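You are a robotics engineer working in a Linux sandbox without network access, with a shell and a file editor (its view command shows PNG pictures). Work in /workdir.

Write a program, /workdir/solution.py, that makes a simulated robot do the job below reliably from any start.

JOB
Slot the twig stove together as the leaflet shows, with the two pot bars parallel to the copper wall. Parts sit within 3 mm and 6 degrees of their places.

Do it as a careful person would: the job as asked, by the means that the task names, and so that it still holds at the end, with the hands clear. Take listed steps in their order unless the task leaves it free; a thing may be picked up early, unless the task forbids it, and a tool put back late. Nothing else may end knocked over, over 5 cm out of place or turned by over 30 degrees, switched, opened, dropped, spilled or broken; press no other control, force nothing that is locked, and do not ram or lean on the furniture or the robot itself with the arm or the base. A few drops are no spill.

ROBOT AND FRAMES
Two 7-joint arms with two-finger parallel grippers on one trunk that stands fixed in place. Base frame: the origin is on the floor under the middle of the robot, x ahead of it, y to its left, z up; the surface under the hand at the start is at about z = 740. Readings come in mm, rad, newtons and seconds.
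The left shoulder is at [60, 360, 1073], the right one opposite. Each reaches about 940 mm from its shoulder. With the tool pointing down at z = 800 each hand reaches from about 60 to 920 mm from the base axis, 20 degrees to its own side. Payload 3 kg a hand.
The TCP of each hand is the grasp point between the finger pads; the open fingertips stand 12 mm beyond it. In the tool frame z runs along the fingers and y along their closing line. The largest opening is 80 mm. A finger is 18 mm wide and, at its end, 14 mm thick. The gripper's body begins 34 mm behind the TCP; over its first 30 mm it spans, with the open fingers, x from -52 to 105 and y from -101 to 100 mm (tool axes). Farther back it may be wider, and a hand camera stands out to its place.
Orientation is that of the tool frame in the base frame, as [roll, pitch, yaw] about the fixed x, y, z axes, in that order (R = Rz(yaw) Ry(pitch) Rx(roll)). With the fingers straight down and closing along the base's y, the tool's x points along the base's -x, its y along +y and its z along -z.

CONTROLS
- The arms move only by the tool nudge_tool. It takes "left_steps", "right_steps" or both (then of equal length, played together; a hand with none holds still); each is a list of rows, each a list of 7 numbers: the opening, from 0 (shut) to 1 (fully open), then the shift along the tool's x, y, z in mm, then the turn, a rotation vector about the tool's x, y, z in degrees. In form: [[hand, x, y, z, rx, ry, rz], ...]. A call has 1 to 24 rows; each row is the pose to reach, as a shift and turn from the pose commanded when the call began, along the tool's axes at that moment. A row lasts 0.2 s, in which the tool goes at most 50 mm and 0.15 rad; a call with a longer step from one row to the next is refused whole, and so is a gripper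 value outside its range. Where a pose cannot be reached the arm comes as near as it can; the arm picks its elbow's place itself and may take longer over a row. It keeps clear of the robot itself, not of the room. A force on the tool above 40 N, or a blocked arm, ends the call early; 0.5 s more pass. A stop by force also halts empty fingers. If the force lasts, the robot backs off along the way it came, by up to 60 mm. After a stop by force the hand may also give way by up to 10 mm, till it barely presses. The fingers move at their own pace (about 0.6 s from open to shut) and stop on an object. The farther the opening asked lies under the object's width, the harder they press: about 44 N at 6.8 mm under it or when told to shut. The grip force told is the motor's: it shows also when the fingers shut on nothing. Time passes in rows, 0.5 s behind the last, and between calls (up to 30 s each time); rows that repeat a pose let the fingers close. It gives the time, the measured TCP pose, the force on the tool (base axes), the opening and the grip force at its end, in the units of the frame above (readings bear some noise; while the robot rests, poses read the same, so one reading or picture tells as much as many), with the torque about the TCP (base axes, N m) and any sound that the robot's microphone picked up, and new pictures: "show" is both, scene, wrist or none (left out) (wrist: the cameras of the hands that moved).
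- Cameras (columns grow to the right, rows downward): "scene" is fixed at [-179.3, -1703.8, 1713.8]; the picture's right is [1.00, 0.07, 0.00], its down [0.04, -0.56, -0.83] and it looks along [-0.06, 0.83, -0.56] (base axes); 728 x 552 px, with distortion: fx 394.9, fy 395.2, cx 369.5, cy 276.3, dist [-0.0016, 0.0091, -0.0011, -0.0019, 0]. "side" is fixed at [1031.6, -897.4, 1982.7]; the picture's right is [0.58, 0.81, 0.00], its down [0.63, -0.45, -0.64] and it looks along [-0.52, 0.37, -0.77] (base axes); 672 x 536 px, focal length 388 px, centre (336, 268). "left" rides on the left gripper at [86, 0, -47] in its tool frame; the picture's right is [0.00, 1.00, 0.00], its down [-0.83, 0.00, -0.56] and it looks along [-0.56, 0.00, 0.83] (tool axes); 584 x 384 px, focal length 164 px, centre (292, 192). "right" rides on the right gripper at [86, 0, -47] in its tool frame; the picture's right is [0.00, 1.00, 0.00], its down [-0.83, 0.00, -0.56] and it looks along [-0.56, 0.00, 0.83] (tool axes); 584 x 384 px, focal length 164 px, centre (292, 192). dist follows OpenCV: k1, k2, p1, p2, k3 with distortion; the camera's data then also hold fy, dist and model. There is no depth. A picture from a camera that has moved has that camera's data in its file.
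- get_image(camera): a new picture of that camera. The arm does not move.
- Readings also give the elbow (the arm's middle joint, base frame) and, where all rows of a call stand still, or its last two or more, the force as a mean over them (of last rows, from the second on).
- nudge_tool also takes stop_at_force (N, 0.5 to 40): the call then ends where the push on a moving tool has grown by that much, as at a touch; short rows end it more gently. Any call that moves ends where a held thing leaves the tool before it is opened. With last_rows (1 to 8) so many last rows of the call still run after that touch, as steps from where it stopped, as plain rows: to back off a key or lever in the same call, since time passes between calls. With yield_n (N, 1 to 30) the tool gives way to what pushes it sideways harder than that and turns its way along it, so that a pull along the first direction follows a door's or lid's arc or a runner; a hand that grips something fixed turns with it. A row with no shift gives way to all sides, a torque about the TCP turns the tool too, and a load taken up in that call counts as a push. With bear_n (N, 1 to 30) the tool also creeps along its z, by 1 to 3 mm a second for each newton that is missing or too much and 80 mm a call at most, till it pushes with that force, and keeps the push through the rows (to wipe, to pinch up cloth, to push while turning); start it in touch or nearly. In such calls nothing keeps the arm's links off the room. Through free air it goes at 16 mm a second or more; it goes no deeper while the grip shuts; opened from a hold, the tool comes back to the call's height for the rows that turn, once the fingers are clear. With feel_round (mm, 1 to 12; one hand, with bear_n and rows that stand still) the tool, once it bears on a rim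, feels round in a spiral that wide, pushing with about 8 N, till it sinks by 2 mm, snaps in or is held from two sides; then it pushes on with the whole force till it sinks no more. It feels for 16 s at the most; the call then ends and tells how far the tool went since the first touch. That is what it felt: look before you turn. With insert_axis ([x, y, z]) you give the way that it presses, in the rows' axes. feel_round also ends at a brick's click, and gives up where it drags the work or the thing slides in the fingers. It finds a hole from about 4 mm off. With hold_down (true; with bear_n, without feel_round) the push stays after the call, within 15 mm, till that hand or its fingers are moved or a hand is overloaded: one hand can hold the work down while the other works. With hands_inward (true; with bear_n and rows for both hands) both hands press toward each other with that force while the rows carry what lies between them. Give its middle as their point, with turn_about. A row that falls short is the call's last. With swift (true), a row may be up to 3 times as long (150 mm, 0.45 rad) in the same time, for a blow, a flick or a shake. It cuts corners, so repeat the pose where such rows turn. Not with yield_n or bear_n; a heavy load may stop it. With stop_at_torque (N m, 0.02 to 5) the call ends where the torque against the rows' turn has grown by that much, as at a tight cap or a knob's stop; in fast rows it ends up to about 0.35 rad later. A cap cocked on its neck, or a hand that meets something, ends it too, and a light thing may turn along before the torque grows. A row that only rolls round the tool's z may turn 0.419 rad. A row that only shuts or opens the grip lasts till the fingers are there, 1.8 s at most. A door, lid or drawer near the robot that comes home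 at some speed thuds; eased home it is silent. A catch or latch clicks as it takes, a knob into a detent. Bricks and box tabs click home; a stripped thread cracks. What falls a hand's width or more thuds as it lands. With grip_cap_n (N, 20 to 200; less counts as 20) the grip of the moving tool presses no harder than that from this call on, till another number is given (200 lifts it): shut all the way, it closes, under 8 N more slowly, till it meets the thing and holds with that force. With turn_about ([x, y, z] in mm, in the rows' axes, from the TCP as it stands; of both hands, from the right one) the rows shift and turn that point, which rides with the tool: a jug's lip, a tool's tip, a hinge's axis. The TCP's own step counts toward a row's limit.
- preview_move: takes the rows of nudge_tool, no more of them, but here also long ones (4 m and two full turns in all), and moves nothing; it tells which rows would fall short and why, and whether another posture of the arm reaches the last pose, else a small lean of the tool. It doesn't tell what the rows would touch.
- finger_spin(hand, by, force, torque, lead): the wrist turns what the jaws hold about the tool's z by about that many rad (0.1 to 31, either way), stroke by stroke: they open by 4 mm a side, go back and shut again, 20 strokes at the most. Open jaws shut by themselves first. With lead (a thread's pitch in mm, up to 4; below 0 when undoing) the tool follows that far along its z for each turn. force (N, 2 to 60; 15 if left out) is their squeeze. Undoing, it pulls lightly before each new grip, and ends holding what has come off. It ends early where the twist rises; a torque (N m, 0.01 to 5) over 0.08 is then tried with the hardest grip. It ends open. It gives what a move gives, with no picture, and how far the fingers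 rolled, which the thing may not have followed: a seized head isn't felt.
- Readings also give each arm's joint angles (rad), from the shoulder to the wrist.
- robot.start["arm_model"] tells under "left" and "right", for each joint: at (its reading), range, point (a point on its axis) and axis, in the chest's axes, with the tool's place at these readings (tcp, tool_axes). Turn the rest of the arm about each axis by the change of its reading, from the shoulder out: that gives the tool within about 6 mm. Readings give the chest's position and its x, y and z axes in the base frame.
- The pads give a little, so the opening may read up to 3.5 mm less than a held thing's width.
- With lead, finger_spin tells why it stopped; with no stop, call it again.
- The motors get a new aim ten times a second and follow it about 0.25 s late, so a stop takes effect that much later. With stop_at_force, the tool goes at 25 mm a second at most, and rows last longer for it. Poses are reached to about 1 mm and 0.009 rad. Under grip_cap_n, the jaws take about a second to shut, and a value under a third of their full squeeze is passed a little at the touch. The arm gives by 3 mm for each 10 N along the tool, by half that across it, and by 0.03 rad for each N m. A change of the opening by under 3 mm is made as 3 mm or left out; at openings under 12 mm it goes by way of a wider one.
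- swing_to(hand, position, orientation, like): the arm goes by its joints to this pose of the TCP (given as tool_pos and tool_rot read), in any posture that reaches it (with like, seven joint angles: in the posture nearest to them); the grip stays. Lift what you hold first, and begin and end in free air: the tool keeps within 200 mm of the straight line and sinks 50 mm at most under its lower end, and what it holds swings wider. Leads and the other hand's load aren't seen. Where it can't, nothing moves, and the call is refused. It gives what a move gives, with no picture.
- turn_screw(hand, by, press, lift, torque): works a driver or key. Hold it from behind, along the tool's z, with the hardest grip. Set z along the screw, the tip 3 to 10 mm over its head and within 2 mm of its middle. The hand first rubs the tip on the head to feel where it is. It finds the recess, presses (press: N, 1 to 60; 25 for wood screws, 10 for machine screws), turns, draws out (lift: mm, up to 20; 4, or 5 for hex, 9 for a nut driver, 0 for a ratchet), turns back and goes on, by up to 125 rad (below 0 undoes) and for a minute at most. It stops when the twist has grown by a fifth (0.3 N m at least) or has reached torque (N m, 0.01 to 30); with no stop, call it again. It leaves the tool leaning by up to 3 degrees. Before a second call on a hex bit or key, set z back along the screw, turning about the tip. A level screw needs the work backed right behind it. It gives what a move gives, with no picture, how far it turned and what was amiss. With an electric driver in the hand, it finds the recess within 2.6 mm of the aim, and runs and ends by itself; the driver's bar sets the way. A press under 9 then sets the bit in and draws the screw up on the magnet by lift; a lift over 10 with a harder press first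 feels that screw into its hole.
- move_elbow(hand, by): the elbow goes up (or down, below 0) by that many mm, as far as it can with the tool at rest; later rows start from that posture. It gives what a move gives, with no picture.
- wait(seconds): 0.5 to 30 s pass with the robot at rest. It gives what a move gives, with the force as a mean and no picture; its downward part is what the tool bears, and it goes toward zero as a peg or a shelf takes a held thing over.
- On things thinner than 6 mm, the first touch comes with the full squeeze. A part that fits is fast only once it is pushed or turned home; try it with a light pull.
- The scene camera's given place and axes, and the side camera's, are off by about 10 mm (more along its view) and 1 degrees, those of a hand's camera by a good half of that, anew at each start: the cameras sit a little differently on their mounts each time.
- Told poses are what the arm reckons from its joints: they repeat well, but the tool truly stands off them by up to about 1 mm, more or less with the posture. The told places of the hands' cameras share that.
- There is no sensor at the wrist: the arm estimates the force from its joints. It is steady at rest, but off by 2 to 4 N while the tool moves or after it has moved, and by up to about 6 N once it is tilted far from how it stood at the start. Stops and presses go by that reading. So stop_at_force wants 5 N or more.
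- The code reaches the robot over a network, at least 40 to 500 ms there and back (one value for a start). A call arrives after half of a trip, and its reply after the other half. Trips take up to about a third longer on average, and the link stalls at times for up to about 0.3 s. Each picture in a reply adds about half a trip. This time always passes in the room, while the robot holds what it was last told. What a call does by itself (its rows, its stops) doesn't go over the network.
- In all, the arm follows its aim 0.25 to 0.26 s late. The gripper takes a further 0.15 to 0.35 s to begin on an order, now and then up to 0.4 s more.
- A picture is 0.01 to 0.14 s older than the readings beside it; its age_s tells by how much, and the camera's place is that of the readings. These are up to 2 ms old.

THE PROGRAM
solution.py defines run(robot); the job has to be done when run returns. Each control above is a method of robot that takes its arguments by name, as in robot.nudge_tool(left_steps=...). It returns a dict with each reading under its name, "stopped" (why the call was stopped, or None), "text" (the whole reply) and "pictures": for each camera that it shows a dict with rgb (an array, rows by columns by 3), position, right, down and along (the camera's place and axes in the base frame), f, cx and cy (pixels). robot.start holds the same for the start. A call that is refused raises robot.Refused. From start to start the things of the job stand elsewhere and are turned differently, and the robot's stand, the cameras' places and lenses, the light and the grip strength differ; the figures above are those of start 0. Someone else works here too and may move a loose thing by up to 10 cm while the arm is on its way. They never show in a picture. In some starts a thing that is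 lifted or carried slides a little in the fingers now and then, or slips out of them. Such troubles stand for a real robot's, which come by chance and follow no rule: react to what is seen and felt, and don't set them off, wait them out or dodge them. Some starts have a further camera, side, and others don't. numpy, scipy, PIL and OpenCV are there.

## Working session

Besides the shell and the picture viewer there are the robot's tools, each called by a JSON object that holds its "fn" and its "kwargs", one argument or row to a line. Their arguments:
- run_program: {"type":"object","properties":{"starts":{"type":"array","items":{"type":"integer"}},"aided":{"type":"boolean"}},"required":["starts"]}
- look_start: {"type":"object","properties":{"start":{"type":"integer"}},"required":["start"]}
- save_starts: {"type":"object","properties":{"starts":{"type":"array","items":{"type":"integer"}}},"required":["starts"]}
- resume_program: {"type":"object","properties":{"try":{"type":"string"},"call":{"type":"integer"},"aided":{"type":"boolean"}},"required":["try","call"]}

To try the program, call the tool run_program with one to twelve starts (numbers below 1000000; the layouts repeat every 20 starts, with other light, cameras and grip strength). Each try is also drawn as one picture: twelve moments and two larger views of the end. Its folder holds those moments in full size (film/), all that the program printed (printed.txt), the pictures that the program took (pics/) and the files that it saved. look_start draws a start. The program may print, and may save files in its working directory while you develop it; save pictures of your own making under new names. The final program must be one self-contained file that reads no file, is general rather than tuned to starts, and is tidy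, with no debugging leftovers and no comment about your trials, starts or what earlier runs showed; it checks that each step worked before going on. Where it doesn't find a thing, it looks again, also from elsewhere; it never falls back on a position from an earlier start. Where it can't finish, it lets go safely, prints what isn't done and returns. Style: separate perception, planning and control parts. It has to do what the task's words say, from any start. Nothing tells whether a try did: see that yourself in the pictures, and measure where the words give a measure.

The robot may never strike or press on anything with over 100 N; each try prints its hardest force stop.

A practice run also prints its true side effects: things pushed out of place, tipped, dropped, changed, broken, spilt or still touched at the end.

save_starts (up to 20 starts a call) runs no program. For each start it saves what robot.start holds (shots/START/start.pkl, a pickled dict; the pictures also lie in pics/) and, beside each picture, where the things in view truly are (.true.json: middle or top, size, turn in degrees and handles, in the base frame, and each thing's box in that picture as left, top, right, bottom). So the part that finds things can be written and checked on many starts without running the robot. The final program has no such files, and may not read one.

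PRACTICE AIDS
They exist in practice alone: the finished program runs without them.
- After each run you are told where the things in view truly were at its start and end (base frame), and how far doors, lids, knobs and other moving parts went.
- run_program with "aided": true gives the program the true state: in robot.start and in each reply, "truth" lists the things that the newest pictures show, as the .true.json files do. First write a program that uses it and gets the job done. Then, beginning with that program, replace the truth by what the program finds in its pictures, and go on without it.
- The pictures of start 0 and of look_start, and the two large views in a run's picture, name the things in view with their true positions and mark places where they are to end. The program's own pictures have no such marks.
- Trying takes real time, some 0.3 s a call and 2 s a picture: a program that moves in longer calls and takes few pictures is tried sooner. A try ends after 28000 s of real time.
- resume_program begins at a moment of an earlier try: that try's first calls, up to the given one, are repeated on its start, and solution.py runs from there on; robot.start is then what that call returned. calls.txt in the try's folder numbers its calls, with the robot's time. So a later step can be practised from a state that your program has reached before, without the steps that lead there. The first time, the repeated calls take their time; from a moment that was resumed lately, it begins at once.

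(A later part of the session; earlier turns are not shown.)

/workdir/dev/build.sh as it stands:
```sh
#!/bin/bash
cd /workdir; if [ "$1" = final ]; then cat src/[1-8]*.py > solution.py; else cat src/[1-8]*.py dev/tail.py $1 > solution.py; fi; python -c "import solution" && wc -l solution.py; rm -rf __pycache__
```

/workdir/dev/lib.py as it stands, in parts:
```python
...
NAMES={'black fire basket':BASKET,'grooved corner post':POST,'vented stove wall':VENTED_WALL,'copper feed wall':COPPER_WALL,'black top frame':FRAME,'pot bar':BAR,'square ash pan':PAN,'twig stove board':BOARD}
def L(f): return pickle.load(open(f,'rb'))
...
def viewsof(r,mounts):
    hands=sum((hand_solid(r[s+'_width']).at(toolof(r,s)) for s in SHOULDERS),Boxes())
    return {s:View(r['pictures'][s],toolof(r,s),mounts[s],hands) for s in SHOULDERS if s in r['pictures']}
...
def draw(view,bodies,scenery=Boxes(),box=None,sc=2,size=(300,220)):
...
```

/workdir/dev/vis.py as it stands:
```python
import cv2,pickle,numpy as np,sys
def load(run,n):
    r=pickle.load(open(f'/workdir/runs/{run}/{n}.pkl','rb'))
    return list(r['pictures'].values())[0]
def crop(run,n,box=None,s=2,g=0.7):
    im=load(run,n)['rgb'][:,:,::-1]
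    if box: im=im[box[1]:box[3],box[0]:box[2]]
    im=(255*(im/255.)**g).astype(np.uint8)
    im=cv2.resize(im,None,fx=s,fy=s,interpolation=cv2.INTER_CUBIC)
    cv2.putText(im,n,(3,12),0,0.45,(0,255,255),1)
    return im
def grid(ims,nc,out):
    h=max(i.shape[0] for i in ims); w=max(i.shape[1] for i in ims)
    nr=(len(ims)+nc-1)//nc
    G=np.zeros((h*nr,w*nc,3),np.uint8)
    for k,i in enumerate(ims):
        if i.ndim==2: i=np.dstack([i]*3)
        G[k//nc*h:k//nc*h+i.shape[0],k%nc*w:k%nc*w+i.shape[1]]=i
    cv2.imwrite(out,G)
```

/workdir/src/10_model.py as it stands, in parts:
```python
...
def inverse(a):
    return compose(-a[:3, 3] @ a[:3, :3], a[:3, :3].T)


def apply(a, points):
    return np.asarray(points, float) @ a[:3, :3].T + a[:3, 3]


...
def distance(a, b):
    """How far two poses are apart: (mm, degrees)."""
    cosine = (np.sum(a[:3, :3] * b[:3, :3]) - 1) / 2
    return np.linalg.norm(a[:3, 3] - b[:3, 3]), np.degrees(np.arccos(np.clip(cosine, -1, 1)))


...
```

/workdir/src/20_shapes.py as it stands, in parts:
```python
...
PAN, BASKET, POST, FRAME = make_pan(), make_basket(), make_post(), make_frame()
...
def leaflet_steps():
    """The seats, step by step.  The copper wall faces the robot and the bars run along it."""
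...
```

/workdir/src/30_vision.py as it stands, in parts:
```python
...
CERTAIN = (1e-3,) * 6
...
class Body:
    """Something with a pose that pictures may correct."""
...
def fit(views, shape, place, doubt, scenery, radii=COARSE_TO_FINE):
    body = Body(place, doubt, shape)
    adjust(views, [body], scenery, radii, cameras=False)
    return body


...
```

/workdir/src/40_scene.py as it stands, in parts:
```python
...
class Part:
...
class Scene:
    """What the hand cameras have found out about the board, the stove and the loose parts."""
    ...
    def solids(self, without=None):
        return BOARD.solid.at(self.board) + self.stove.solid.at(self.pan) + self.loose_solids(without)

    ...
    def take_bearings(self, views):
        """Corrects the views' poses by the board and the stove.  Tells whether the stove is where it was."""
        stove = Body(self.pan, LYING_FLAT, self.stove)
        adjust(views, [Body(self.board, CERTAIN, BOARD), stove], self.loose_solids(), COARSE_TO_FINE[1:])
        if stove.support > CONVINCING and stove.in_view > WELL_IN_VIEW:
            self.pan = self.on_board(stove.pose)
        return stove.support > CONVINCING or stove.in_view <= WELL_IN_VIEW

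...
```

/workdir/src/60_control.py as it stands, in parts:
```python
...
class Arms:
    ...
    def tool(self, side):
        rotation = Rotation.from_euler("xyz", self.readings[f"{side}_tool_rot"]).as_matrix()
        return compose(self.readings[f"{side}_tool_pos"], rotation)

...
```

```bash
cd /workdir; cat src/70_job.py; cat dev/lib.py
```

```text
# =============================================================================
# The job
# =============================================================================

ATTEMPTS = 6
LOOK_HEIGHT = 45.0    # of the open hand over its grip, and
HOVER_HEIGHT = 15.0   # of a carried part over its seat's mouth, when they are measured
TOUCH, PUSH = 7.0, 13.0    # newtons


class Job:
    def __init__(self, robot):
        self.arms = Arms(robot)
        self.scene = Scene()
        self.planner = Planner(self.scene)
        self.seats = [seat for step in leaflet_steps() for seat in step]
        self.carried = None    # the transfer whose part is in the fingers
        self.in_hand = None    # that part's pose in the tool's frame

    # ---- looking

    def take_views(self):
        hands = sum((hand_solid(self.arms.width(side)).at(self.arms.tool(side)) for side in SIDES), Boxes())
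        return [View(self.arms.picture(side), self.arms.tool(side), self.scene.mounts[side], hands) for side in SIDES]

    def look(self):
        """A view from each hand, with its pose corrected by the board and the stove."""
        if self.carried:
            self.carried.part.pose = self.arms.tool(self.carried.side) @ self.in_hand
        views = self.take_views()
        if not self.scene.take_bearings(views) and not self.scene.find_stove(views):
            raise Setback("the stove is not in sight")
        return views

    def survey(self):
        for lap in range(4):
            self.scene.mounts = Scene().mounts
            views = self.take_views()
            self.scene.board = spot_board(views)
            if self.scene.board is None:
                stops = {side: [pointing((480 + 60 * lap, SHOULDERS[side][1] / 2, 1150), 0, 10)] for side in SIDES}
            else:
                stops = {side: self.planner.survey_poses(side, lap) for side in SIDES}
            for goals in zip(*stops.values()):
                self.arms.follow({side: leg(side, self.arms.tool(side), goal, FREE_PACE)
                                  for side, goal in zip(SIDES, goals)})
                views += self.take_views()
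            if self.scene.board is not None and self.scene.survey(views):
                return
        raise Setback("the kit was not found")

    def locate(self, part, views):
        """Measures a loose part, or seeks it, from elsewhere too, if it is not where it was."""
        if self.scene.confirm(views, part) or self.scene.find(views, part, part.pose, 150):
            return
        raise Setback(f"a {part.shape.name} was not found")

    # ---- moving

    def route(self, side, start, goal, transfer=None):
        load, part = hand_solid(FULL_OPENING), transfer and transfer.part
        if transfer:
            load += part.shape.solid.at(inverse(transfer.grip.pose))
        return route(side, start, goal, load, self.planner.ceiling(part), CARRY_PACE if transfer else FREE_PACE)

    @staticmethod
    def passes(side, path, other_arm):
        return all(Posture(side, tool).solid(None).gap(other_arm) > 25 for tool in path)

    def travel(self, side, goal):
        """Takes a hand, with what it carries, to a pose; the other arm makes way if it has to."""
        carried = self.carried if self.carried and self.carried.side == side else None
        path, other = self.route(side, self.arms.tool(side), goal, carried), OTHER[side]
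        if not self.passes(side, path, self.arms.solid(other)):
            self.withdraw(other)
        if not carried:
            self.arms.raise_elbow(side)
        self.arms.follow({side: path})

    def withdraw(self, side):
        self.arms.raise_elbow(side)
        self.arms.follow({side: self.route(side, self.arms.tool(side), self.planner.rest_pose(side))})

    def hover_pose(self, transfer):
        seated = self.scene.pan @ transfer.target @ transfer.grip.pose
        return shifted(seated, Z * (transfer.seat.depth + HOVER_HEIGHT))

    def post_lookout(self, transfer):
        """Puts the free hand where its camera sees the part over its seat from the side."""
        side, other = transfer.side, OTHER[transfer.side]
        hover, here = self.hover_pose(transfer), self.arms.tool(other)
        work = self.route(side, transfer.source @ transfer.grip.pose, hover, transfer)
        work += leg(side, hover, shifted(hover, -Z * (transfer.seat.depth + HOVER_HEIGHT)), 30)
        middle = apply(hover @ inverse(transfer.grip.pose), transfer.part.shape.points.mean(0))
        for lookout in self.planner.lookouts(other, middle, hover[:3, 1], here):
            path = self.route(other, here, lookout)
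            if (self.passes(side, work[::-1], Posture(other, lookout).solid(FULL_OPENING))
                    and self.passes(other, path, self.arms.solid(side))):
                self.arms.openings[other] = FULL_OPENING
                self.travel(other, lookout)
                return

    # ---- one part

    def plan(self, seat, parts):
        transfer = self.planner.transfer(seat, parts)
        if not transfer:
            raise Setback(f"no hand can bring a {seat.shape.name} to its place")
        return transfer

    def reach_for(self, seat):
        """Brings an open hand over a part for the seat.  Gives the transfer and the tool's pose for the grip."""
        transfer = self.plan(seat, [part for part in self.scene.loose if part.shape is seat.shape])
        for _ in range(4):
            side, part = transfer.side, transfer.part
            self.arms.openings[side] = FULL_OPENING
            self.travel(side, shifted(transfer.source @ transfer.grip.pose, Z * LOOK_HEIGHT))
            self.post_lookout(transfer)
            views = self.look()
            self.locate(part, views)
            if part.shape.mismatch(part.pose, transfer.source) < 8:
                transfer.source = part.pose = part.shape.nearest_alike(part.pose, transfer.source)
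                return transfer, views[SIDES.index(side)].as_told(part.pose @ transfer.grip.pose)
            transfer = self.plan(seat, [part])
        raise Setback(f"the {seat.shape.name} does not stay put")

    def pick_up(self, transfer, tool):
        side, grip = transfer.side, transfer.grip
        self.arms.openings[side] = grip.opening(PICK_PLAY)
        self.arms.step_to(side, shifted(tool, Z * (LOOK_HEIGHT - 5)))
        if self.arms.feel_to(side, tool, TOUCH + 2) and distance(self.arms.tool(side), tool)[0] > 2.5:
            raise Setback(f"the fingers met something on their way to the {transfer.part.shape.name}")
        self.arms.set_opening(side, 0)
        if not self.arms.holds(side, grip.width):
            raise Setback(f"the fingers missed the {transfer.part.shape.name}")
        self.carried, self.in_hand = transfer, inverse(grip.pose)
        if self.arms.feel_to(side, shifted(self.arms.tool(side), Z * 18), 20):
            raise Setback(f"the {transfer.part.shape.name} is caught")

    def aim(self, transfer):
        """Measures the held part against the stove.  Gives the tool's pose at which it would be seated."""
        if not self.arms.holds(transfer.side, transfer.grip.width):
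            raise Setback(f"the {transfer.part.shape.name} slipped out")
        views = self.look()
        own = views[SIDES.index(transfer.side)]
        transfer.part.pose = own.tool.pose @ self.in_hand
        if not self.scene.measure_held(views, transfer.part, own.tool.pose):
            raise Setback(f"the {transfer.part.shape.name} is not seen in the fingers")
        self.in_hand = inverse(own.tool.pose) @ transfer.part.pose
        return own.as_told(self.scene.pan @ transfer.target @ inverse(self.in_hand))

    def line_up(self, transfer):
        """Brings the held part just over its seat's mouth.  Each correction also sinks: tiny moves get lost."""
        side, depth = transfer.side, transfer.seat.depth
        for height in (11, 8, 5):
            seated = self.aim(transfer)
            goal = shifted(seated, Z * (depth + height))
            miss = (goal - self.arms.tool(side)) @ self.in_hand[:, 3]
            if np.hypot(*miss[:2]) > 12:
                self.travel(side, goal)
            else:
                self.arms.step_to(side, goal)
            if np.hypot(*miss[:2]) < 1.5 and height < 11:
                break
        self.arms.step_to(side, shifted(seated, Z * (depth + 2.5)))
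        return seated

    def put_in(self, transfer):
        side = transfer.side
        self.travel(side, self.hover_pose(transfer))
        for _ in range(4):
            seated = self.line_up(transfer)
            for force in (TOUCH, TOUCH + 3, PUSH):
                self.arms.feel_to(side, shifted(seated, -Z * 3), force)
                short = self.arms.tool(side)[2, 3] - seated[2, 3]
                if short > transfer.seat.depth - 1.5 or short < 1.2:
                    break
            if short < 1.2 or (short < 12 and self.arms.tool(side)[2, 3] - self.aim(transfer)[2, 3] < 1.2):
                return
            self.arms.feel_to(side, shifted(self.arms.tool(side), Z * (transfer.seat.depth + HOVER_HEIGHT - short)), 20)
        raise Setback(f"the {transfer.part.shape.name} does not go in")

    def release(self):
        side, self.carried = self.carried.side, None
        self.arms.set_opening(side, min(FULL_OPENING, max(13, self.arms.width(side) + 2 * RELEASE_PLAY)))
        self.arms.step_to(side, drawn_in(side, shifted(self.arms.tool(side), Z * LOOK_HEIGHT)))
        self.arms.openings[side] = FULL_OPENING
        self.arms.step_to(side, drawn_in(side, shifted(self.arms.tool(side), Z * 20)))

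    def is_seated(self, part, seat):
        """Looks whether a part sits in its place, and if so counts it to the stove."""
        self.locate(part, self.look())
        place = self.scene.pan @ seat.pose
        off, turned = distance(part.shape.nearest_alike(part.pose, place), place)
        if off < 2.5 and (turned < 4 or part.shape is BASKET and part.pose[2, 2] > 0.997):
            self.scene.loose.remove(part)
            self.scene.filled.append(seat)
        return seat in self.scene.filled

    def fill(self, seat):
        for attempt in range(ATTEMPTS):
            try:
                transfer, tool = self.reach_for(seat)
                self.pick_up(transfer, tool)
                self.put_in(transfer)
                transfer.part.pose = self.scene.pan @ transfer.target
                self.release()
                if self.is_seated(transfer.part, seat):
                    return
                raise Setback(f"the {seat.shape.name} does not sit right")
            except Setback as setback:
                print(f"Setback: {setback}")
                self.recover()
        raise Setback(f"the {seat.shape.name} could not be put in")

    def recover(self):
        if self.carried:
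            side = self.carried.side
            if self.arms.holds(side, self.carried.grip.width):
                raise Setback("still holding")
            self.carried.part.pose = self.carried.source
            self.carried = None
        for side in SIDES:
            self.arms.set_opening(side, max(self.arms.openings[side], min(80, self.arms.width(side) + 12)))

    def assemble(self):
        self.survey()
        for seat in self.seats:
            self.fill(seat)
        for side in SIDES:
            self.withdraw(side)


def run(robot):
    job = Job(robot)
    try:
        job.assemble()
        print("The stove is assembled.")
    except (Setback, robot.Refused) as trouble:
        print(f"Stopped: {trouble}")
import glob,pickle,time,json,sys,os
for _f in sorted(glob.glob('/workdir/src/[1-8]*.py')): exec(compile(open(_f).read(),_f,'exec'))
np.set_printoptions(precision=2,suppress=True,linewidth=200)
from vis import grid
NAMES={'black fire basket':BASKET,'grooved corner post':POST,'vented stove wall':VENTED_WALL,'copper feed wall':COPPER_WALL,'black top frame':FRAME,'pot bar':BAR,'square ash pan':PAN,'twig stove board':BOARD}
def L(f): return pickle.load(open(f,'rb'))
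def toolof(r,s): return compose(r[s+'_tool_pos'],Rotation.from_euler('xyz',r[s+'_tool_rot']).as_matrix())
def viewsof(r,mounts):
    hands=sum((hand_solid(r[s+'_width']).at(toolof(r,s)) for s in SHOULDERS),Boxes())
    return {s:View(r['pictures'][s],toolof(r,s),mounts[s],hands) for s in SHOULDERS if s in r['pictures']}
def truthof(k):
    T={}
    for f in glob.glob(f'/workdir/shots/{k}/pics/*.true.json'):
        t=json.load(open(f)); t=t if isinstance(t,list) else t['things']
        for x in t: T[x['name'],tuple(x['centre'])]=x
    return list(T.values())
def draw(view,bodies,scenery=Boxes(),box=None,sc=2,size=(300,220)):
    sol=sum((b.solid for b in bodies),scenery)
    if box is None: box=(0,0,584,384)
    elif len(box)==3:
        c=np.clip(view.project(np.array(box))[0]-np.array(size)/2,0,np.array([584,384])-size).astype(int); box=(*c,*(c+size))
    im=cv2.resize((255*(np.clip(view.image[box[1]:box[3],box[0]:box[2],::-1],0,255)/255)**.65).astype('u1'),None,fx=sc,fy=sc,interpolation=cv2.INTER_CUBIC)
    for b in bodies:
        t=view.trace(b.shape,b.pose,sol)
        o,s=view.seek_edges(t,1.5)
        for u,ok,ol in zip(t.pixels,(s>0)&(abs(o)<1),t.outline):
            x,y=np.round((u-box[:2]+.5)*sc-.5).astype(int)
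            cv2.circle(im,(int(x),int(y)),1,((0,255,0) if ok else (0,0,255)) if ol else ((255,200,0) if ok else (255,0,255)),-1)
    return im
```

```bash
cd /workdir; dev/build.sh
```

```text
1422 solution.py
```

{"fn": "run_program", "kwargs": {
  "starts": [6,10,13,7]
}}

```text
start 6: the program ran to its end; ended at 301 s after 151 calls; force stops 0; side effects: none; picture: runs/009_start6/film.png
truly, at the start (base frame, mm): black fire basket middle [628.0, 181.0, 766.0], turned -102.0 degrees; grooved corner post middle [534.0, -105.0, 805.0], turned -90.0 degrees; grooved corner post middle [534.0, -165.0, 805.0], turned -90.0 degrees; grooved corner post middle [534.0, -225.0, 805.0], turned -90.0 degrees; grooved corner post middle [534.0, -285.0, 805.0], turned -90.0 degrees; vented stove wall middle [540.0, 310.0, 790.0], turned -90.0 degrees; vented stove wall middle [605.0, 310.0, 790.0], turned -90.0 degrees; vented stove wall middle [670.0, 310.0, 790.0], turned -90.0 degrees; copper feed wall middle [734.0, 310.0, 790.0], turned -90.0 degrees; black top frame middle [667.0, -139.0, 758.0], turned -81.0 degrees; pot bar middle [679.0, -255.0, 761.0], turned 0.0 degrees; pot bar middle [679.0, -310.0, 761.0], turned 0.0 degrees; square ash pan middle [654.0, 30.0, 765.0], turned -90.0 degrees; twig stove board middle [629.0, 30.0, 751.0], turned -90.0 degrees; twig stove leaflet middle [914.0, -75.0, 873.0], turned -87.0 degrees
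truly, at the end (base frame, mm): black fire basket middle [653.0, 30.0, 778.0], turned -5.0 degrees; grooved corner post middle [708.0, -24.0, 817.0], turned -90.0 degrees; grooved corner post middle [534.0, -165.0, 805.0], turned -90.0 degrees; grooved corner post middle [534.0, -225.0, 805.0], turned -90.0 degrees; grooved corner post middle [534.0, -285.0, 805.0], turned -90.0 degrees; vented stove wall middle [540.0, 310.0, 790.0], turned -90.0 degrees; vented stove wall middle [605.0, 310.0, 790.0], turned -90.0 degrees; vented stove wall middle [670.0, 310.0, 790.0], turned -90.0 degrees; copper feed wall middle [734.0, 310.0, 790.0], turned -90.0 degrees; black top frame middle [667.0, -139.0, 758.0], turned -80.0 degrees; pot bar middle [679.0, -255.0, 761.0], turned 0.0 degrees; pot bar middle [679.0, -310.0, 761.0], turned 0.0 degrees; square ash pan middle [654.0, 30.0, 765.0], turned -90.0 degrees; twig stove board middle [629.0, 30.0, 751.0], turned -90.0 degrees; twig stove leaflet middle [914.0, -75.0, 873.0], turned -87.0 degrees
Setback: the left arm fell short of its aim
Setback: the left arm fell short of its aim
Setback: the left arm fell short of its aim
Setback: the left arm fell short of its aim
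Setback: the left arm fell short of its aim
Setback: the left arm fell short of its aim
Stopped: the corner post could not be put in

start 10: the program ran to its end; ended at 119 s after 92 calls; force stops 0; side effects: twig post0 is still touched; picture: runs/009_start10/film.png
truly, at the start (base frame, mm): black fire basket middle [676.0, 195.0, 766.0], turned -172.0 degrees; grooved corner post middle [584.0, -105.0, 805.0], turned -90.0 degrees; grooved corner post middle [584.0, -165.0, 805.0], turned -90.0 degrees; grooved corner post middle [584.0, -225.0, 805.0], turned -90.0 degrees; grooved corner post middle [584.0, -285.0, 805.0], turned -90.0 degrees; vented stove wall middle [590.0, 310.0, 790.0], turned -90.0 degrees; vented stove wall middle [655.0, 310.0, 790.0], turned -90.0 degrees; vented stove wall middle [720.0, 310.0, 790.0], turned -90.0 degrees; copper feed wall middle [784.0, 310.0, 790.0], turned -90.0 degrees; black top frame middle [729.0, -145.0, 758.0], turned -90.0 degrees; pot bar middle [729.0, -255.0, 761.0], turned 0.0 degrees; pot bar middle [729.0, -310.0, 761.0], turned 0.0 degrees; square ash pan middle [704.0, 30.0, 765.0], turned -90.0 degrees; twig stove board middle [679.0, 30.0, 751.0], turned -90.0 degrees
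truly, at the end (base frame, mm): black fire basket middle [704.0, 29.0, 778.0], turned -75.0 degrees; grooved corner post middle [748.0, -23.0, 837.0], turned -91.0 degrees; grooved corner post middle [584.0, -165.0, 805.0], turned -90.0 degrees; grooved corner post middle [584.0, -225.0, 805.0], turned -90.0 degrees; grooved corner post middle [584.0, -285.0, 805.0], turned -90.0 degrees; vented stove wall middle [720.0, 310.0, 790.0], turned -90.0 degrees; copper feed wall middle [784.0, 310.0, 790.0], turned -90.0 degrees; black top frame middle [729.0, -145.0, 758.0], turned -90.0 degrees; pot bar middle [729.0, -255.0, 761.0], turned 0.0 degrees; pot bar middle [729.0, -310.0, 761.0], turned 0.0 degrees; square ash pan middle [704.0, 30.0, 765.0], turned -90.0 degrees; twig stove board middle [679.0, 30.0, 751.0], turned -90.0 degrees; twig stove leaflet middle [973.0, 120.0, 873.0], turned -100.0 degrees
Setback: the corner post is not seen in the fingers
Stopped: still holding

start 13: the program ran to its end; ended at 493 s after 290 calls; force stops 0; side effects: none; picture: runs/009_start13/film.png
truly, at the start (base frame, mm): black fire basket middle [678.0, 123.0, 766.0], turned 123.0 degrees; grooved corner post middle [534.0, -155.0, 805.0], turned -90.0 degrees; grooved corner post middle [534.0, -215.0, 805.0], turned -90.0 degrees; grooved corner post middle [534.0, -275.0, 805.0], turned -90.0 degrees; grooved corner post middle [534.0, -335.0, 805.0], turned -90.0 degrees; vented stove wall middle [540.0, 260.0, 790.0], turned -90.0 degrees; vented stove wall middle [605.0, 260.0, 790.0], turned -90.0 degrees; vented stove wall middle [670.0, 260.0, 790.0], turned -90.0 degrees; copper feed wall middle [734.0, 260.0, 790.0], turned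 -90.0 degrees; black top frame middle [679.0, -195.0, 758.0], turned -90.0 degrees; pot bar middle [679.0, -305.0, 761.0], turned 0.0 degrees; pot bar middle [679.0, -360.0, 761.0], turned 0.0 degrees; square ash pan middle [654.0, -20.0, 765.0], turned -90.0 degrees; twig stove board middle [629.0, -20.0, 751.0], turned -90.0 degrees
truly, at the end (base frame, mm): black fire basket middle [654.0, -20.0, 778.0], turned 88.0 degrees; grooved corner post middle [708.0, -74.0, 817.0], turned -90.0 degrees; grooved corner post middle [708.0, 34.0, 817.0], turned -90.0 degrees; grooved corner post middle [600.0, -74.0, 817.0], turned -90.0 degrees; grooved corner post middle [600.0, 34.0, 817.0], turned -90.0 degrees; vented stove wall middle [654.0, 35.0, 822.0], turned 0.0 degrees; vented stove wall middle [654.0, -73.0, 822.0], turned 0.0 degrees; vented stove wall middle [708.0, -21.0, 822.0], turned -90.0 degrees; copper feed wall middle [600.0, -19.0, 822.0], turned -90.0 degrees; black top frame middle [653.0, -20.0, 872.0], turned -90.0 degrees; pot bar middle [675.0, -20.0, 878.0], turned 90.0 degrees; pot bar middle [631.0, -20.0, 878.0], turned 90.0 degrees; square ash pan middle [654.0, -20.0, 765.0], turned -90.0 degrees; twig stove board middle [629.0, -20.0, 751.0], turned -90.0 degrees
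The stove is assembled.

start 7: the program ran to its end; ended at 67 s after 37 calls; force stops 0; side effects: twig basket is still touched; picture: runs/009_start7/film.png
truly, at the start (base frame, mm): black fire basket middle [524.0, -70.0, 765.0], turned -132.0 degrees; grooved corner post middle [584.0, -155.0, 805.0], turned -90.0 degrees; grooved corner post middle [584.0, -215.0, 805.0], turned -90.0 degrees; grooved corner post middle [584.0, -275.0, 805.0], turned -90.0 degrees; grooved corner post middle [584.0, -335.0, 805.0], turned -90.0 degrees; vented stove wall middle [590.0, 260.0, 790.0], turned -90.0 degrees; vented stove wall middle [655.0, 260.0, 790.0], turned -90.0 degrees; vented stove wall middle [720.0, 260.0, 790.0], turned -90.0 degrees; copper feed wall middle [784.0, 260.0, 790.0], turned -90.0 degrees; black top frame middle [729.0, -195.0, 758.0], turned -90.0 degrees; pot bar middle [729.0, -305.0, 761.0], turned 0.0 degrees; pot bar middle [729.0, -360.0, 761.0], turned 0.0 degrees; square ash pan middle [704.0, -20.0, 765.0], turned -90.0 degrees; twig stove board middle [679.0, -20.0, 751.0], turned -90.0 degrees
truly, at the end (base frame, mm): black fire basket middle [704.0, -21.0, 778.0], turned 141.0 degrees; grooved corner post middle [584.0, -155.0, 805.0], turned -90.0 degrees; grooved corner post middle [584.0, -215.0, 805.0], turned -90.0 degrees; grooved corner post middle [584.0, -275.0, 805.0], turned -90.0 degrees; grooved corner post middle [584.0, -335.0, 805.0], turned -90.0 degrees; vented stove wall middle [590.0, 260.0, 790.0], turned -90.0 degrees; vented stove wall middle [655.0, 260.0, 790.0], turned -90.0 degrees; vented stove wall middle [720.0, 260.0, 790.0], turned -90.0 degrees; copper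 feed wall middle [784.0, 260.0, 790.0], turned -90.0 degrees; black top frame middle [729.0, -195.0, 758.0], turned -90.0 degrees; pot bar middle [729.0, -305.0, 761.0], turned 0.0 degrees; pot bar middle [729.0, -360.0, 761.0], turned 0.0 degrees; square ash pan middle [704.0, -20.0, 765.0], turned -90.0 degrees; twig stove board middle [679.0, -20.0, 751.0], turned -90.0 degrees; twig stove leaflet middle [981.0, -13.0, 873.0], turned -93.0 degrees
Setback: the fire basket is not seen in the fingers
Stopped: still holding
```

```bash
cd /workdir; cut -c1-230 runs/009_start7/log.txt | tail -45
```

```text
  15.2     fit ash pan 0.93/1081 [ 1.28  0.01 -0.9   0.58 -0.54  0.1 ]
  15.2    slow search 6.6
  15.2   search ash pan (np.float64(0.93), array([703.99, -20.09, 748.11,   0.58,  -0.54,   0.1 ]))
  15.2     fit top frame 0.97/1496 [ 2.34 -0.97 -0.33 -0.07  0.1  -0.04]
  15.2    slow search 9.0
  15.2   search top frame (np.float64(0.97), array([ 728.92, -195.08,  748.67,   -0.07,    0.1 ,   -0.04]))
  15.2     fit fire basket 0.97/403 [  0.83  -6.53   0.11 -12.81  -5.71  -0.09]
  15.2   search fire basket (np.float64(0.97), array([527.89, -69.99, 748.9 , -16.37,  -8.39, 120.65]))
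  15.2     fit board 0.95/2460 [ 4.06  0.91  0.01  0.   -0.   -2.05] | ash pan 0.94/1081 [ 0.11 -0.12 -0.16 -0.13 -0.1  -0.05] | top frame 0.97/1497 [ 0.04 -0.07 -0.02 -0.02 -0.04 -0.02] | fire basket 0.96/398 [ 0.1   0.08  0.14  
  15.2     notch -198
  15.2    slow survey 21.1
  15.2 SURVEY [678.76 -20.15 749.01   0.    -0.    -0.05] [704.1  -20.21 749.01   0.     0.     0.04] [ 1.22  1.45 10.61  0.44  0.    0.1 ] [ 1.72  1.88  8.21 -0.03  0.44  0.5 ]
  15.2 PLAN fire basket ('left', 10, array([527.94, -69.91, 749.06,   4.09, -15.  , -33.04]))
  39.7   mv r 15   [ 519.4 -340.  1018.4] err [-0.6   0.15 -1.6 ] 0.2 w 80.1 F [0.2, -0.9, -0.8] j [ 0.19 -0.2  -0.15  2.44 -0.03  0.9   0.07] ey -369
  42.9   mv l 13   [521.8 -70.1 817.1] err [ 0.2  -0.34 -0.11] 0.2 w 80.1 F [-0.4, -0.3, -1.4] j [ 0.7   0.61  0.07  1.91 -0.32  0.62  0.45] ey 195
  47.7   mv r 20   [ 743.3 -191.9  921.5] err [ 0.44 -1.28  0.63] 0.2 w 80.1 F [-1.1, -0.9, -0.1] j [ 0.16  0.64  0.04  1.53  0.29  0.99 -1.77] ey -317
  47.7 views 6
  47.7     fit board 0.93/325  | stove 0.86/175 [-0.55  0.27  0.12  0.02  0.04 -0.11] tools 0.1/0.07 0.5/0.06
  47.7     fit fire basket 0.83/101 [ 0.43  0.01 -0.03 -0.1   0.13 -0.6 ]
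  49.0   mv l 2   [522.  -69.2 812. ] err [-0.03  0.38 -0.2 ] 0.2 w 80.1 F [0.1, -1.3, -0.8] j [ 0.7   0.62  0.07  1.91 -0.33  0.61  0.45] ey 194
  51.1   mv l 4 9.0  [521.5 -69.8 772.7] err [-0.53 -0.22  0.5 ] 0.5 w 80.1 F [-0.9, 0.4, 0.7] j [ 0.72  0.71  0.05  1.87 -0.34  0.57  0.47] ey 181
  52.6   mv l 3   [521.4 -69.6 772.5] err [-0.1  0.2 -0.2] 0.1 w 70.8 F [-0.7, 0.1, 0.5] j [ 0.72  0.71  0.05  1.87 -0.34  0.57  0.47] ey 181
  53.9   mv l 2 20  [521.6 -69.6 790.6] err [0.2 0.  0.1] 0.1 w 70.8 F [-2.0, -1.0, -1.8] j [ 0.71  0.67  0.06  1.89 -0.33  0.6   0.46] ey 187
  59.3   mv l 24   [703.6 -20.5 828.4] err [ 0.05 -0.56  0.64] 0.4 w 70.8 F [-1.1, 0.1, -0.8] j [ 0.39  0.95  0.26  1.27 -0.46  0.99 -1.29] ey 226
  60.2   mv l 2   [703.5 -19.5 804.1] err [-0.05  0.44  0.09] 0.2 w 70.8 F [-1.9, 1.0, -2.4] j [ 0.39  0.99  0.25  1.25 -0.47  0.97 -1.28] ey 223
  60.2 views 7
  60.2     fit board 0.92/163  | stove 0.89/220 [ 0.06 -0.33 -0.06  0.04  0.03  0.02] tools 0.8/0.20 0.3/0.07
  60.2     fit fire basket 0.56/65 [-0.06  0.3   0.07  0.49  1.18  0.  ]
  60.2     fit fire basket 0.55/65 [-0.14  0.41 -1.13  0.35 -2.69 -0.  ]
  61.8   mv l 2   [703.5 -20.2 799. ] err [-0.13 -0.17 -0.15] 0.1 w 70.8 F [-2.1, 1.5, -1.9] j [ 0.39  1.01  0.26  1.23 -0.46  0.98 -1.3 ] ey 223
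  61.8 views 8
  61.8     fit board 0.92/160  | stove 0.90/212 [-0.05 -0.2  -0.03  0.03  0.03 -0.01] tools 0.5/0.17 0.3/0.05
  61.8     fit fire basket 0.53/65 [-0.29  0.23  0.38  0.24  0.7   0.  ]
  61.8     fit fire basket 0.49/63 [-0.87  0.22  0.94 -0.64  1.82 -0.  ]
  63.2   mv l 2   [704.  -20.6 795.6] err [ 0.56 -0.36 -0.52] 0.2 w 70.8 F [-2.3, 0.8, -0.6] j [ 0.38  1.02  0.27  1.22 -0.45  0.98 -1.31] ey 225
  64.2   mv l 2   [702.8 -20.  790.8] err [-0.64  0.24  0.18] 0.3 w 70.8 F [-2.2, -0.1, -1.0] j [ 0.38  1.02  0.27  1.23 -0.45  0.96 -1.3 ] ey 225
  65.3   mv l 1 7.0 TOUCH [703.3 -20.  786.3] err [-0.14  0.24  5.18] 0.4 w 70.8 F [-2.1, -0.6, 1.3] j [ 0.38  1.03  0.26  1.23 -0.45  0.95 -1.3 ] ey 224
  66.2   mv l 1 10.0  [704.2 -20.3 786.2] err [ 0.76 -0.06  5.08] 0.5 w 70.8 F [-4.1, 1.7, 9.1] j [ 0.39  1.04  0.26  1.21 -0.46  0.97 -1.31] ey 223
  66.9   mv l 1 13.0  [704.  -20.5 785.7] err [ 0.56 -0.26  4.58] 0.4 w 71.1 F [-6.3, 4.3, 18.3] j [ 0.38  1.04  0.26  1.22 -0.46  0.96 -1.31] ey 223
  66.9 views 9
  66.9     fit board 0.90/144  | stove 0.90/197 [ 0.4  -1.39 -0.16  0.05  0.03 -0.09] tools 1.4/0.41 0.2/0.03
  66.9     fit fire basket 0.49/51 [-0.45  0.2   0.4   0.39  0.31 -0.  ]
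  66.9     fit fire basket 0.49/51 [-0.45  0.2   0.4   0.39  0.31 -0.  ]
  66.9 SETBACK in put_in the fire basket is not seen in the fingers
  66.9 SETBACK in recover still holding
```

```bash
cd /workdir; cut -c1-230 runs/009_start10/log.txt | tail -32; echo; grep -n -m1 SETBACK runs/009_start6/log.txt;  cut -c1-230 runs/009_start6/log.txt | grep -B14 -m1 SETBACK
```

```text
  85.6 PLAN corner post ('right', 0, array([ 583.78, -104.8 ,  748.93,    0.  ,   -0.02,   -0.04]))
  90.0   mv l 15   [ 521.   350.7 1019.4] err [ 1.    0.57 -0.6 ] 0.4 w 79.9 F [-0.4, -1.2, 0.8] j [ 0.36 -0.21 -0.34  2.44 -0.09  0.9   0.08] ey 381
  94.4   mv r 19   [ 583.3 -104.7  881.8] err [-0.45  0.1  -0.13] 0.1 w 79.9 F [0.2, -0.2, 1.6] j [ 0.55  0.37 -0.1   2.1   0.06  0.67  0.41] ey -267
  98.8   mv l 18   [754.4 148.3 921.6] err [-0.15  0.7  -1.02] 0.4 w 79.9 F [1.1, -0.7, 0.8] j [ 0.31  0.68 -0.09  1.49  0.38  0.94 -1.52] ey 286
  98.8 views 19
  98.8     fit board 0.89/372  | stove 0.88/277 [0.25 2.28 0.06 0.06 0.04 0.23] tools 0.5/0.13 0.4/0.05
  98.8     fit corner post 0.73/79 [ 0.48 -0.21 -0.11 -0.05 -0.04 -0.09]
 100.6   mv r 2   [ 583.9 -104.6  877. ] err [0.1  0.38 0.23] 0.2 w 34.3 F [0.3, -1.4, 2.9] j [ 0.55  0.38 -0.1   2.1   0.06  0.66  0.41] ey -266
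 102.8   mv r 5 9.0  [ 583.7 -105.2  836.1] err [-0.1  -0.22 -0.67] 0.4 w 34.3 F [0.7, 0.1, 0.9] j [ 0.55  0.46 -0.09  2.1   0.06  0.58  0.41] ey -255
 104.4   mv r 3   [ 583.7 -105.1  836.5] err [0.  0.1 0.4] 0.1 w 15.9 F [0.6, 0.5, 0.7] j [ 0.55  0.46 -0.09  2.1   0.07  0.58  0.41] ey -255
 105.6   mv r 2 20  [ 583.4 -105.4  854.8] err [-0.3 -0.3  0.3] 0.1 w 15.9 F [-0.5, 0.3, -1.9] j [ 0.55  0.42 -0.09  2.1   0.06  0.61  0.42] ey -260
 110.2   mv r 20   [758.6 -25.9 883.2] err [ 0.61 -1.26 -0.76] 0.2 w 15.9 F [1.8, -0.6, -0.5] j [ 0.48  0.96 -0.07  1.07  0.06  1.12  0.42] ey -222
 110.2 views 20
 110.2     fit board 0.88/298  | stove 0.89/282 [-0.07  0.39 -0.14  0.03 -0.01  0.05] tools 0.8/0.05 0.3/0.10
 110.2     fit corner post 0.53/102 [ 0.72 -0.17 -0.49  0.02  0.38  0.02]
 110.2     fit corner post 0.57/109 [-0.83  0.12  0.    0.28  0.81  0.42]
 111.8   mv r 2   [746.8 -22.7 884.4] err [-0.33  0.85  0.26] 0.3 w 15.9 F [1.3, -1.7, -0.7] j [ 0.51  0.91 -0.07  1.17  0.05  1.06  0.45] ey -220
 111.8 views 21
 111.8     fit board 0.88/302  | stove 0.91/318 [-0.11 -0.15 -0.12  0.05  0.   -0.05] tools 0.7/0.06 0.6/0.13
 111.8     fit corner post 0.46/85 [ 0.5   0.08  0.2   0.08 -0.65 -0.09]
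 111.8     fit corner post 0.52/102 [ 1.93 -0.3   0.5  -0.27 -2.3  -0.01]
 113.3   mv r 2   [747.5 -23.7 889.8] err [ 0.47 -0.15 -0.26] 0.4 w 15.9 F [-1.2, -0.9, -0.7] j [ 0.5   0.89 -0.07  1.18  0.06  1.06  0.44] ey -222
 114.3   mv r 2   [746.9 -24.4 884.7] err [-0.13 -0.85  0.14] 0.1 w 15.9 F [-0.6, -1.6, -0.2] j [ 0.5   0.9  -0.07  1.17  0.06  1.06  0.44] ey -221
 116.0   mv r 3 7.0 TOUCH [747.6 -23.5 868.7] err [0.57 0.05 9.64] 0.1 w 15.9 F [0.4, -0.8, 1.1] j [ 0.53  0.93 -0.11  1.16  0.09  1.04  0.43] ey -216
 117.1   mv r 1 10.0 TOUCH [747.5 -23.4 868.7] err [0.47 0.15 9.64] 0.2 w 15.9 F [0.2, -0.9, 2.1] j [ 0.52  0.93 -0.1   1.16  0.09  1.04  0.43] ey -216
 118.5   mv r 1 13.0 TOUCH [747.  -22.9 868.5] err [-0.03  0.65  9.44] 0.5 w 15.9 F [0.8, -1.7, 2.0] j [ 0.53  0.93 -0.11  1.17  0.09  1.04  0.43] ey -215
 118.5 views 22
 118.5     fit board 0.88/291  | stove 0.91/318 [ 0.03 -0.08 -0.15  0.05  0.01  0.05] tools 0.6/0.06 0.8/0.08
 118.5     fit corner post 0.49/124 [ 1.99  0.16  1.94  0.09 -3.51  0.04]
 118.5     fit corner post 0.48/102 [ 1.84  0.15  1.21  0.03 -1.84 -0.08]
 118.5 SETBACK in put_in the corner post is not seen in the fingers
 118.5 SETBACK in recover still holding

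238: 248.9 SETBACK in follow the left arm fell short of its aim
 229.5     fit corner post 0.65/91 [-2.85  0.01 -1.59  0.04  4.82  0.05]
 231.7   mv r 3   [710.1 -24.5 874. ] err [ 0.57 -0.19 -0.22] 0.2 w 15.9 F [0.0, -0.4, -2.0] j [ 0.72  0.83 -0.33  1.38  0.29  0.99  0.32] ey -192
 232.7   mv r 2   [709. -24. 872.] err [-0.53  0.31  0.28] 0.3 w 15.9 F [0.7, 1.3, -1.2] j [ 0.72  0.83 -0.33  1.39  0.29  0.98  0.32] ey -192
 234.4   mv r 3 7.0  [710.1 -24.2 849.2] err [0.57 0.11 2.98] 0.5 w 15.9 F [-1.2, 0.0, 3.9] j [ 0.71  0.87 -0.32  1.37  0.3   0.96  0.33] ey -190
 236.8   mv r 3   [710.1 -24.3 849.2] err [ 0.  -0.1  0. ] 0.1 w 26.0 F [-0.5, 0.4, 0.1] j [ 0.71  0.87 -0.31  1.37  0.3   0.96  0.33] ey -190
 238.5   mv r 5   [709.3 -24.6 891.1] err [-0.8 -0.3 -3.1] 0.0 w 26.0 F [-0.3, -0.6, -0.7] j [ 0.71  0.8  -0.33  1.38  0.28  1.02  0.34] ey -196
 240.4   mv r 3   [709.2 -24.7 911. ] err [-0.1 -0.1 -0.1] 0.0 w 80.0 F [0.2, 0.0, 0.5] j [ 0.72  0.77 -0.33  1.37  0.27  1.05  0.34] ey -199
 240.4 views 29
 240.4     fit board 0.91/315  | stove 0.93/305 [-0.04 -0.02 -0.17  0.02  0.02 -0.07] tools 0.5/0.11 0.8/0.05
 240.4     fit corner post 0.69/158 [-0.29 -0.47 -0.38 -0.29  0.12 -0.2 ]
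 240.4 SEATED True corner post [-0.18 -0.38 -0.38 -0.29  0.12 -0.12]
 240.4 PLAN corner post ('left', 0, array([ 533.86, -165.17,  748.88,    0.01,   -0.03,    0.06]))
 245.0   mv r 14   [ 520.9 -300.  1020.2] err [0.9 0.  0.2] 0.4 w 80.0 F [0.0, 0.1, 0.7] j [ 0.69 -0.21 -0.55  2.42 -0.14  0.92  0.23] ey -392
 248.9   mv l 19   [ 541.5 -152.5  898.3] err [ 7.68 12.68 16.42] 3.2 w 80.0 F [1.4, 2.7, -0.1] j [ 1.1   0.69 -0.36  1.56  0.3   0.94  0.59] ey 140
 248.9 SETBACK in follow the left arm fell short of its aim
```

```bash
cd /workdir; cat dev/vis.py; cat > dev/show.py <<'E'
# usage: show.py rundir n1 n2 ... : both hand pictures of those views, cropped around the stove
import sys; sys.path.insert(0,'/workdir/dev')
from lib import *
def sceneof(r):
    st=r['state']; s=Scene(); s.mounts={k:Body(m,CERTAIN) for k,m in st['mounts'].items()}
    s.board,s.pan=st['board'],st['pan']; SH={x.name:x for x in NAMES.values()}
    s.loose=[Part(SH[n],p) for n,p in st['loose']]; seats=[x for st_ in leaflet_steps() for x in st_]
    s.filled=[seats[i] for i in st['filled']]; return s
if __name__=='__main__':
    ims=[]
    for n in sys.argv[2:]:
        r=L(f'/workdir/runs/{sys.argv[1]}/v{int(n):03d}.pkl'); s=sceneof(r); V=viewsof(r,s.mounts)
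        for k,v in V.items(): ims.append(draw(v,[],box=s.pan[:3,3]+80*Z,sc=3,size=(240,200)))
    grid(ims,'/workdir/tmp/show.png',2) if False else cv2.imwrite('/workdir/tmp/show.png',np.vstack([np.hstack(ims[i:i+2]) for i in range(0,len(ims),2)]))
E
python dev/show.py 009_start10 20 22
```

```text
import cv2,pickle,numpy as np,sys
def load(run,n):
    r=pickle.load(open(f'/workdir/runs/{run}/{n}.pkl','rb'))
    return list(r['pictures'].values())[0]
def crop(run,n,box=None,s=2,g=0.7):
    im=load(run,n)['rgb'][:,:,::-1]
    if box: im=im[box[1]:box[3],box[0]:box[2]]
    im=(255*(im/255.)**g).astype(np.uint8)
    im=cv2.resize(im,None,fx=s,fy=s,interpolation=cv2.INTER_CUBIC)
    cv2.putText(im,n,(3,12),0,0.45,(0,255,255),1)
    return im
def grid(ims,nc,out):
    h=max(i.shape[0] for i in ims); w=max(i.shape[1] for i in ims)
    nr=(len(ims)+nc-1)//nc
    G=np.zeros((h*nr,w*nc,3),np.uint8)
    for k,i in enumerate(ims):
        if i.ndim==2: i=np.dstack([i]*3)
        G[k//nc*h:k//nc*h+i.shape[0],k%nc*w:k%nc*w+i.shape[1]]=i
    cv2.imwrite(out,G)
```

View /workdir/tmp/show.png

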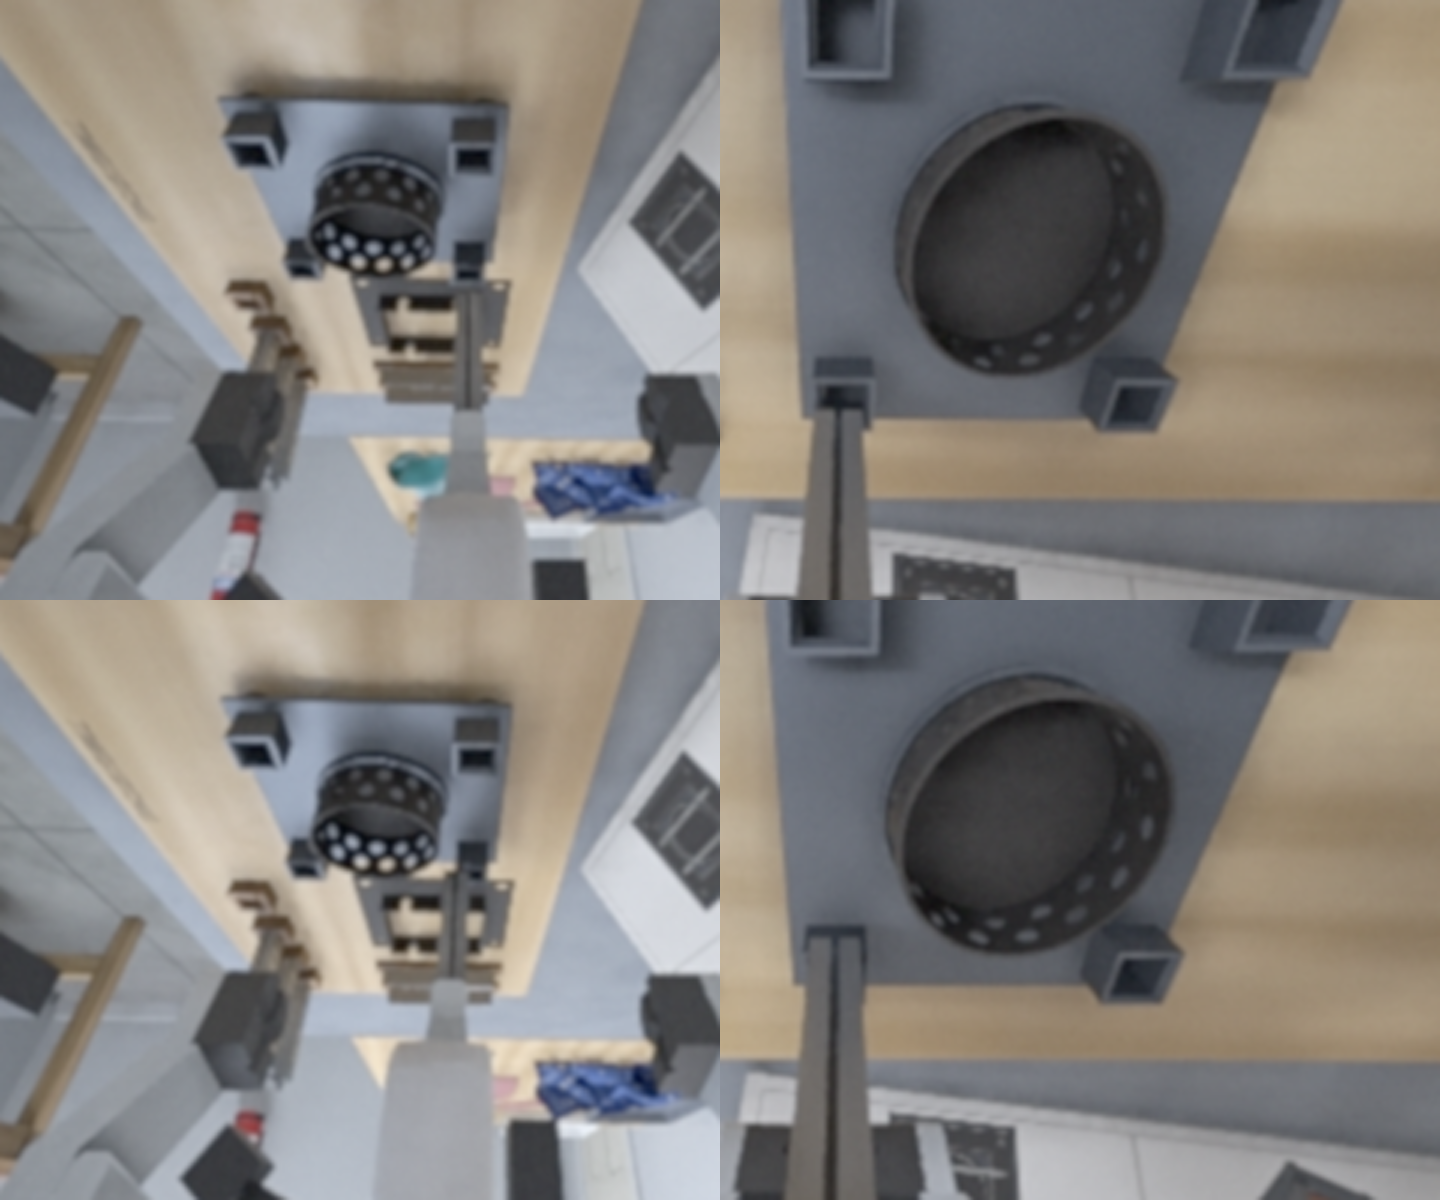

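```bash
cd /workdir; cat > tmp/a.py <<'E'
import sys; sys.path.insert(0,'/workdir/dev')
from show import *
ims=[]
for run,n,side,shape in (('009_start10',20,'right',POST),('009_start7',7,'left',BASKET)):
    r=L(f'/workdir/runs/{run}/v{n:03d}.pkl'); s=sceneof(r); V=viewsof(r,s.mounts); views=list(V.values())
    s.take_bearings(views); tool=V[side].tool.pose
    part=min((p for p in s.loose if p.shape is shape),key=lambda p:distance(p.pose,tool)[0])
    part.pose=tool@inverse(V[side].tool.prior)@part.pose
    b=fit(views,shape,part.pose,(3,.7,3,.8,3.8,.8),s.solids(part)); print(b.support,b.in_view)
    for k,v in V.items(): ims.append(draw(v,[b],s.solids(part),box=apply(b.pose,shape.points.mean(0)),sc=4,size=(180,170)))
grid(ims,2,'/workdir/tmp/show.png')
E
python tmp/a.py
```

```text
0.5267857142857143 102
0.56 65
```

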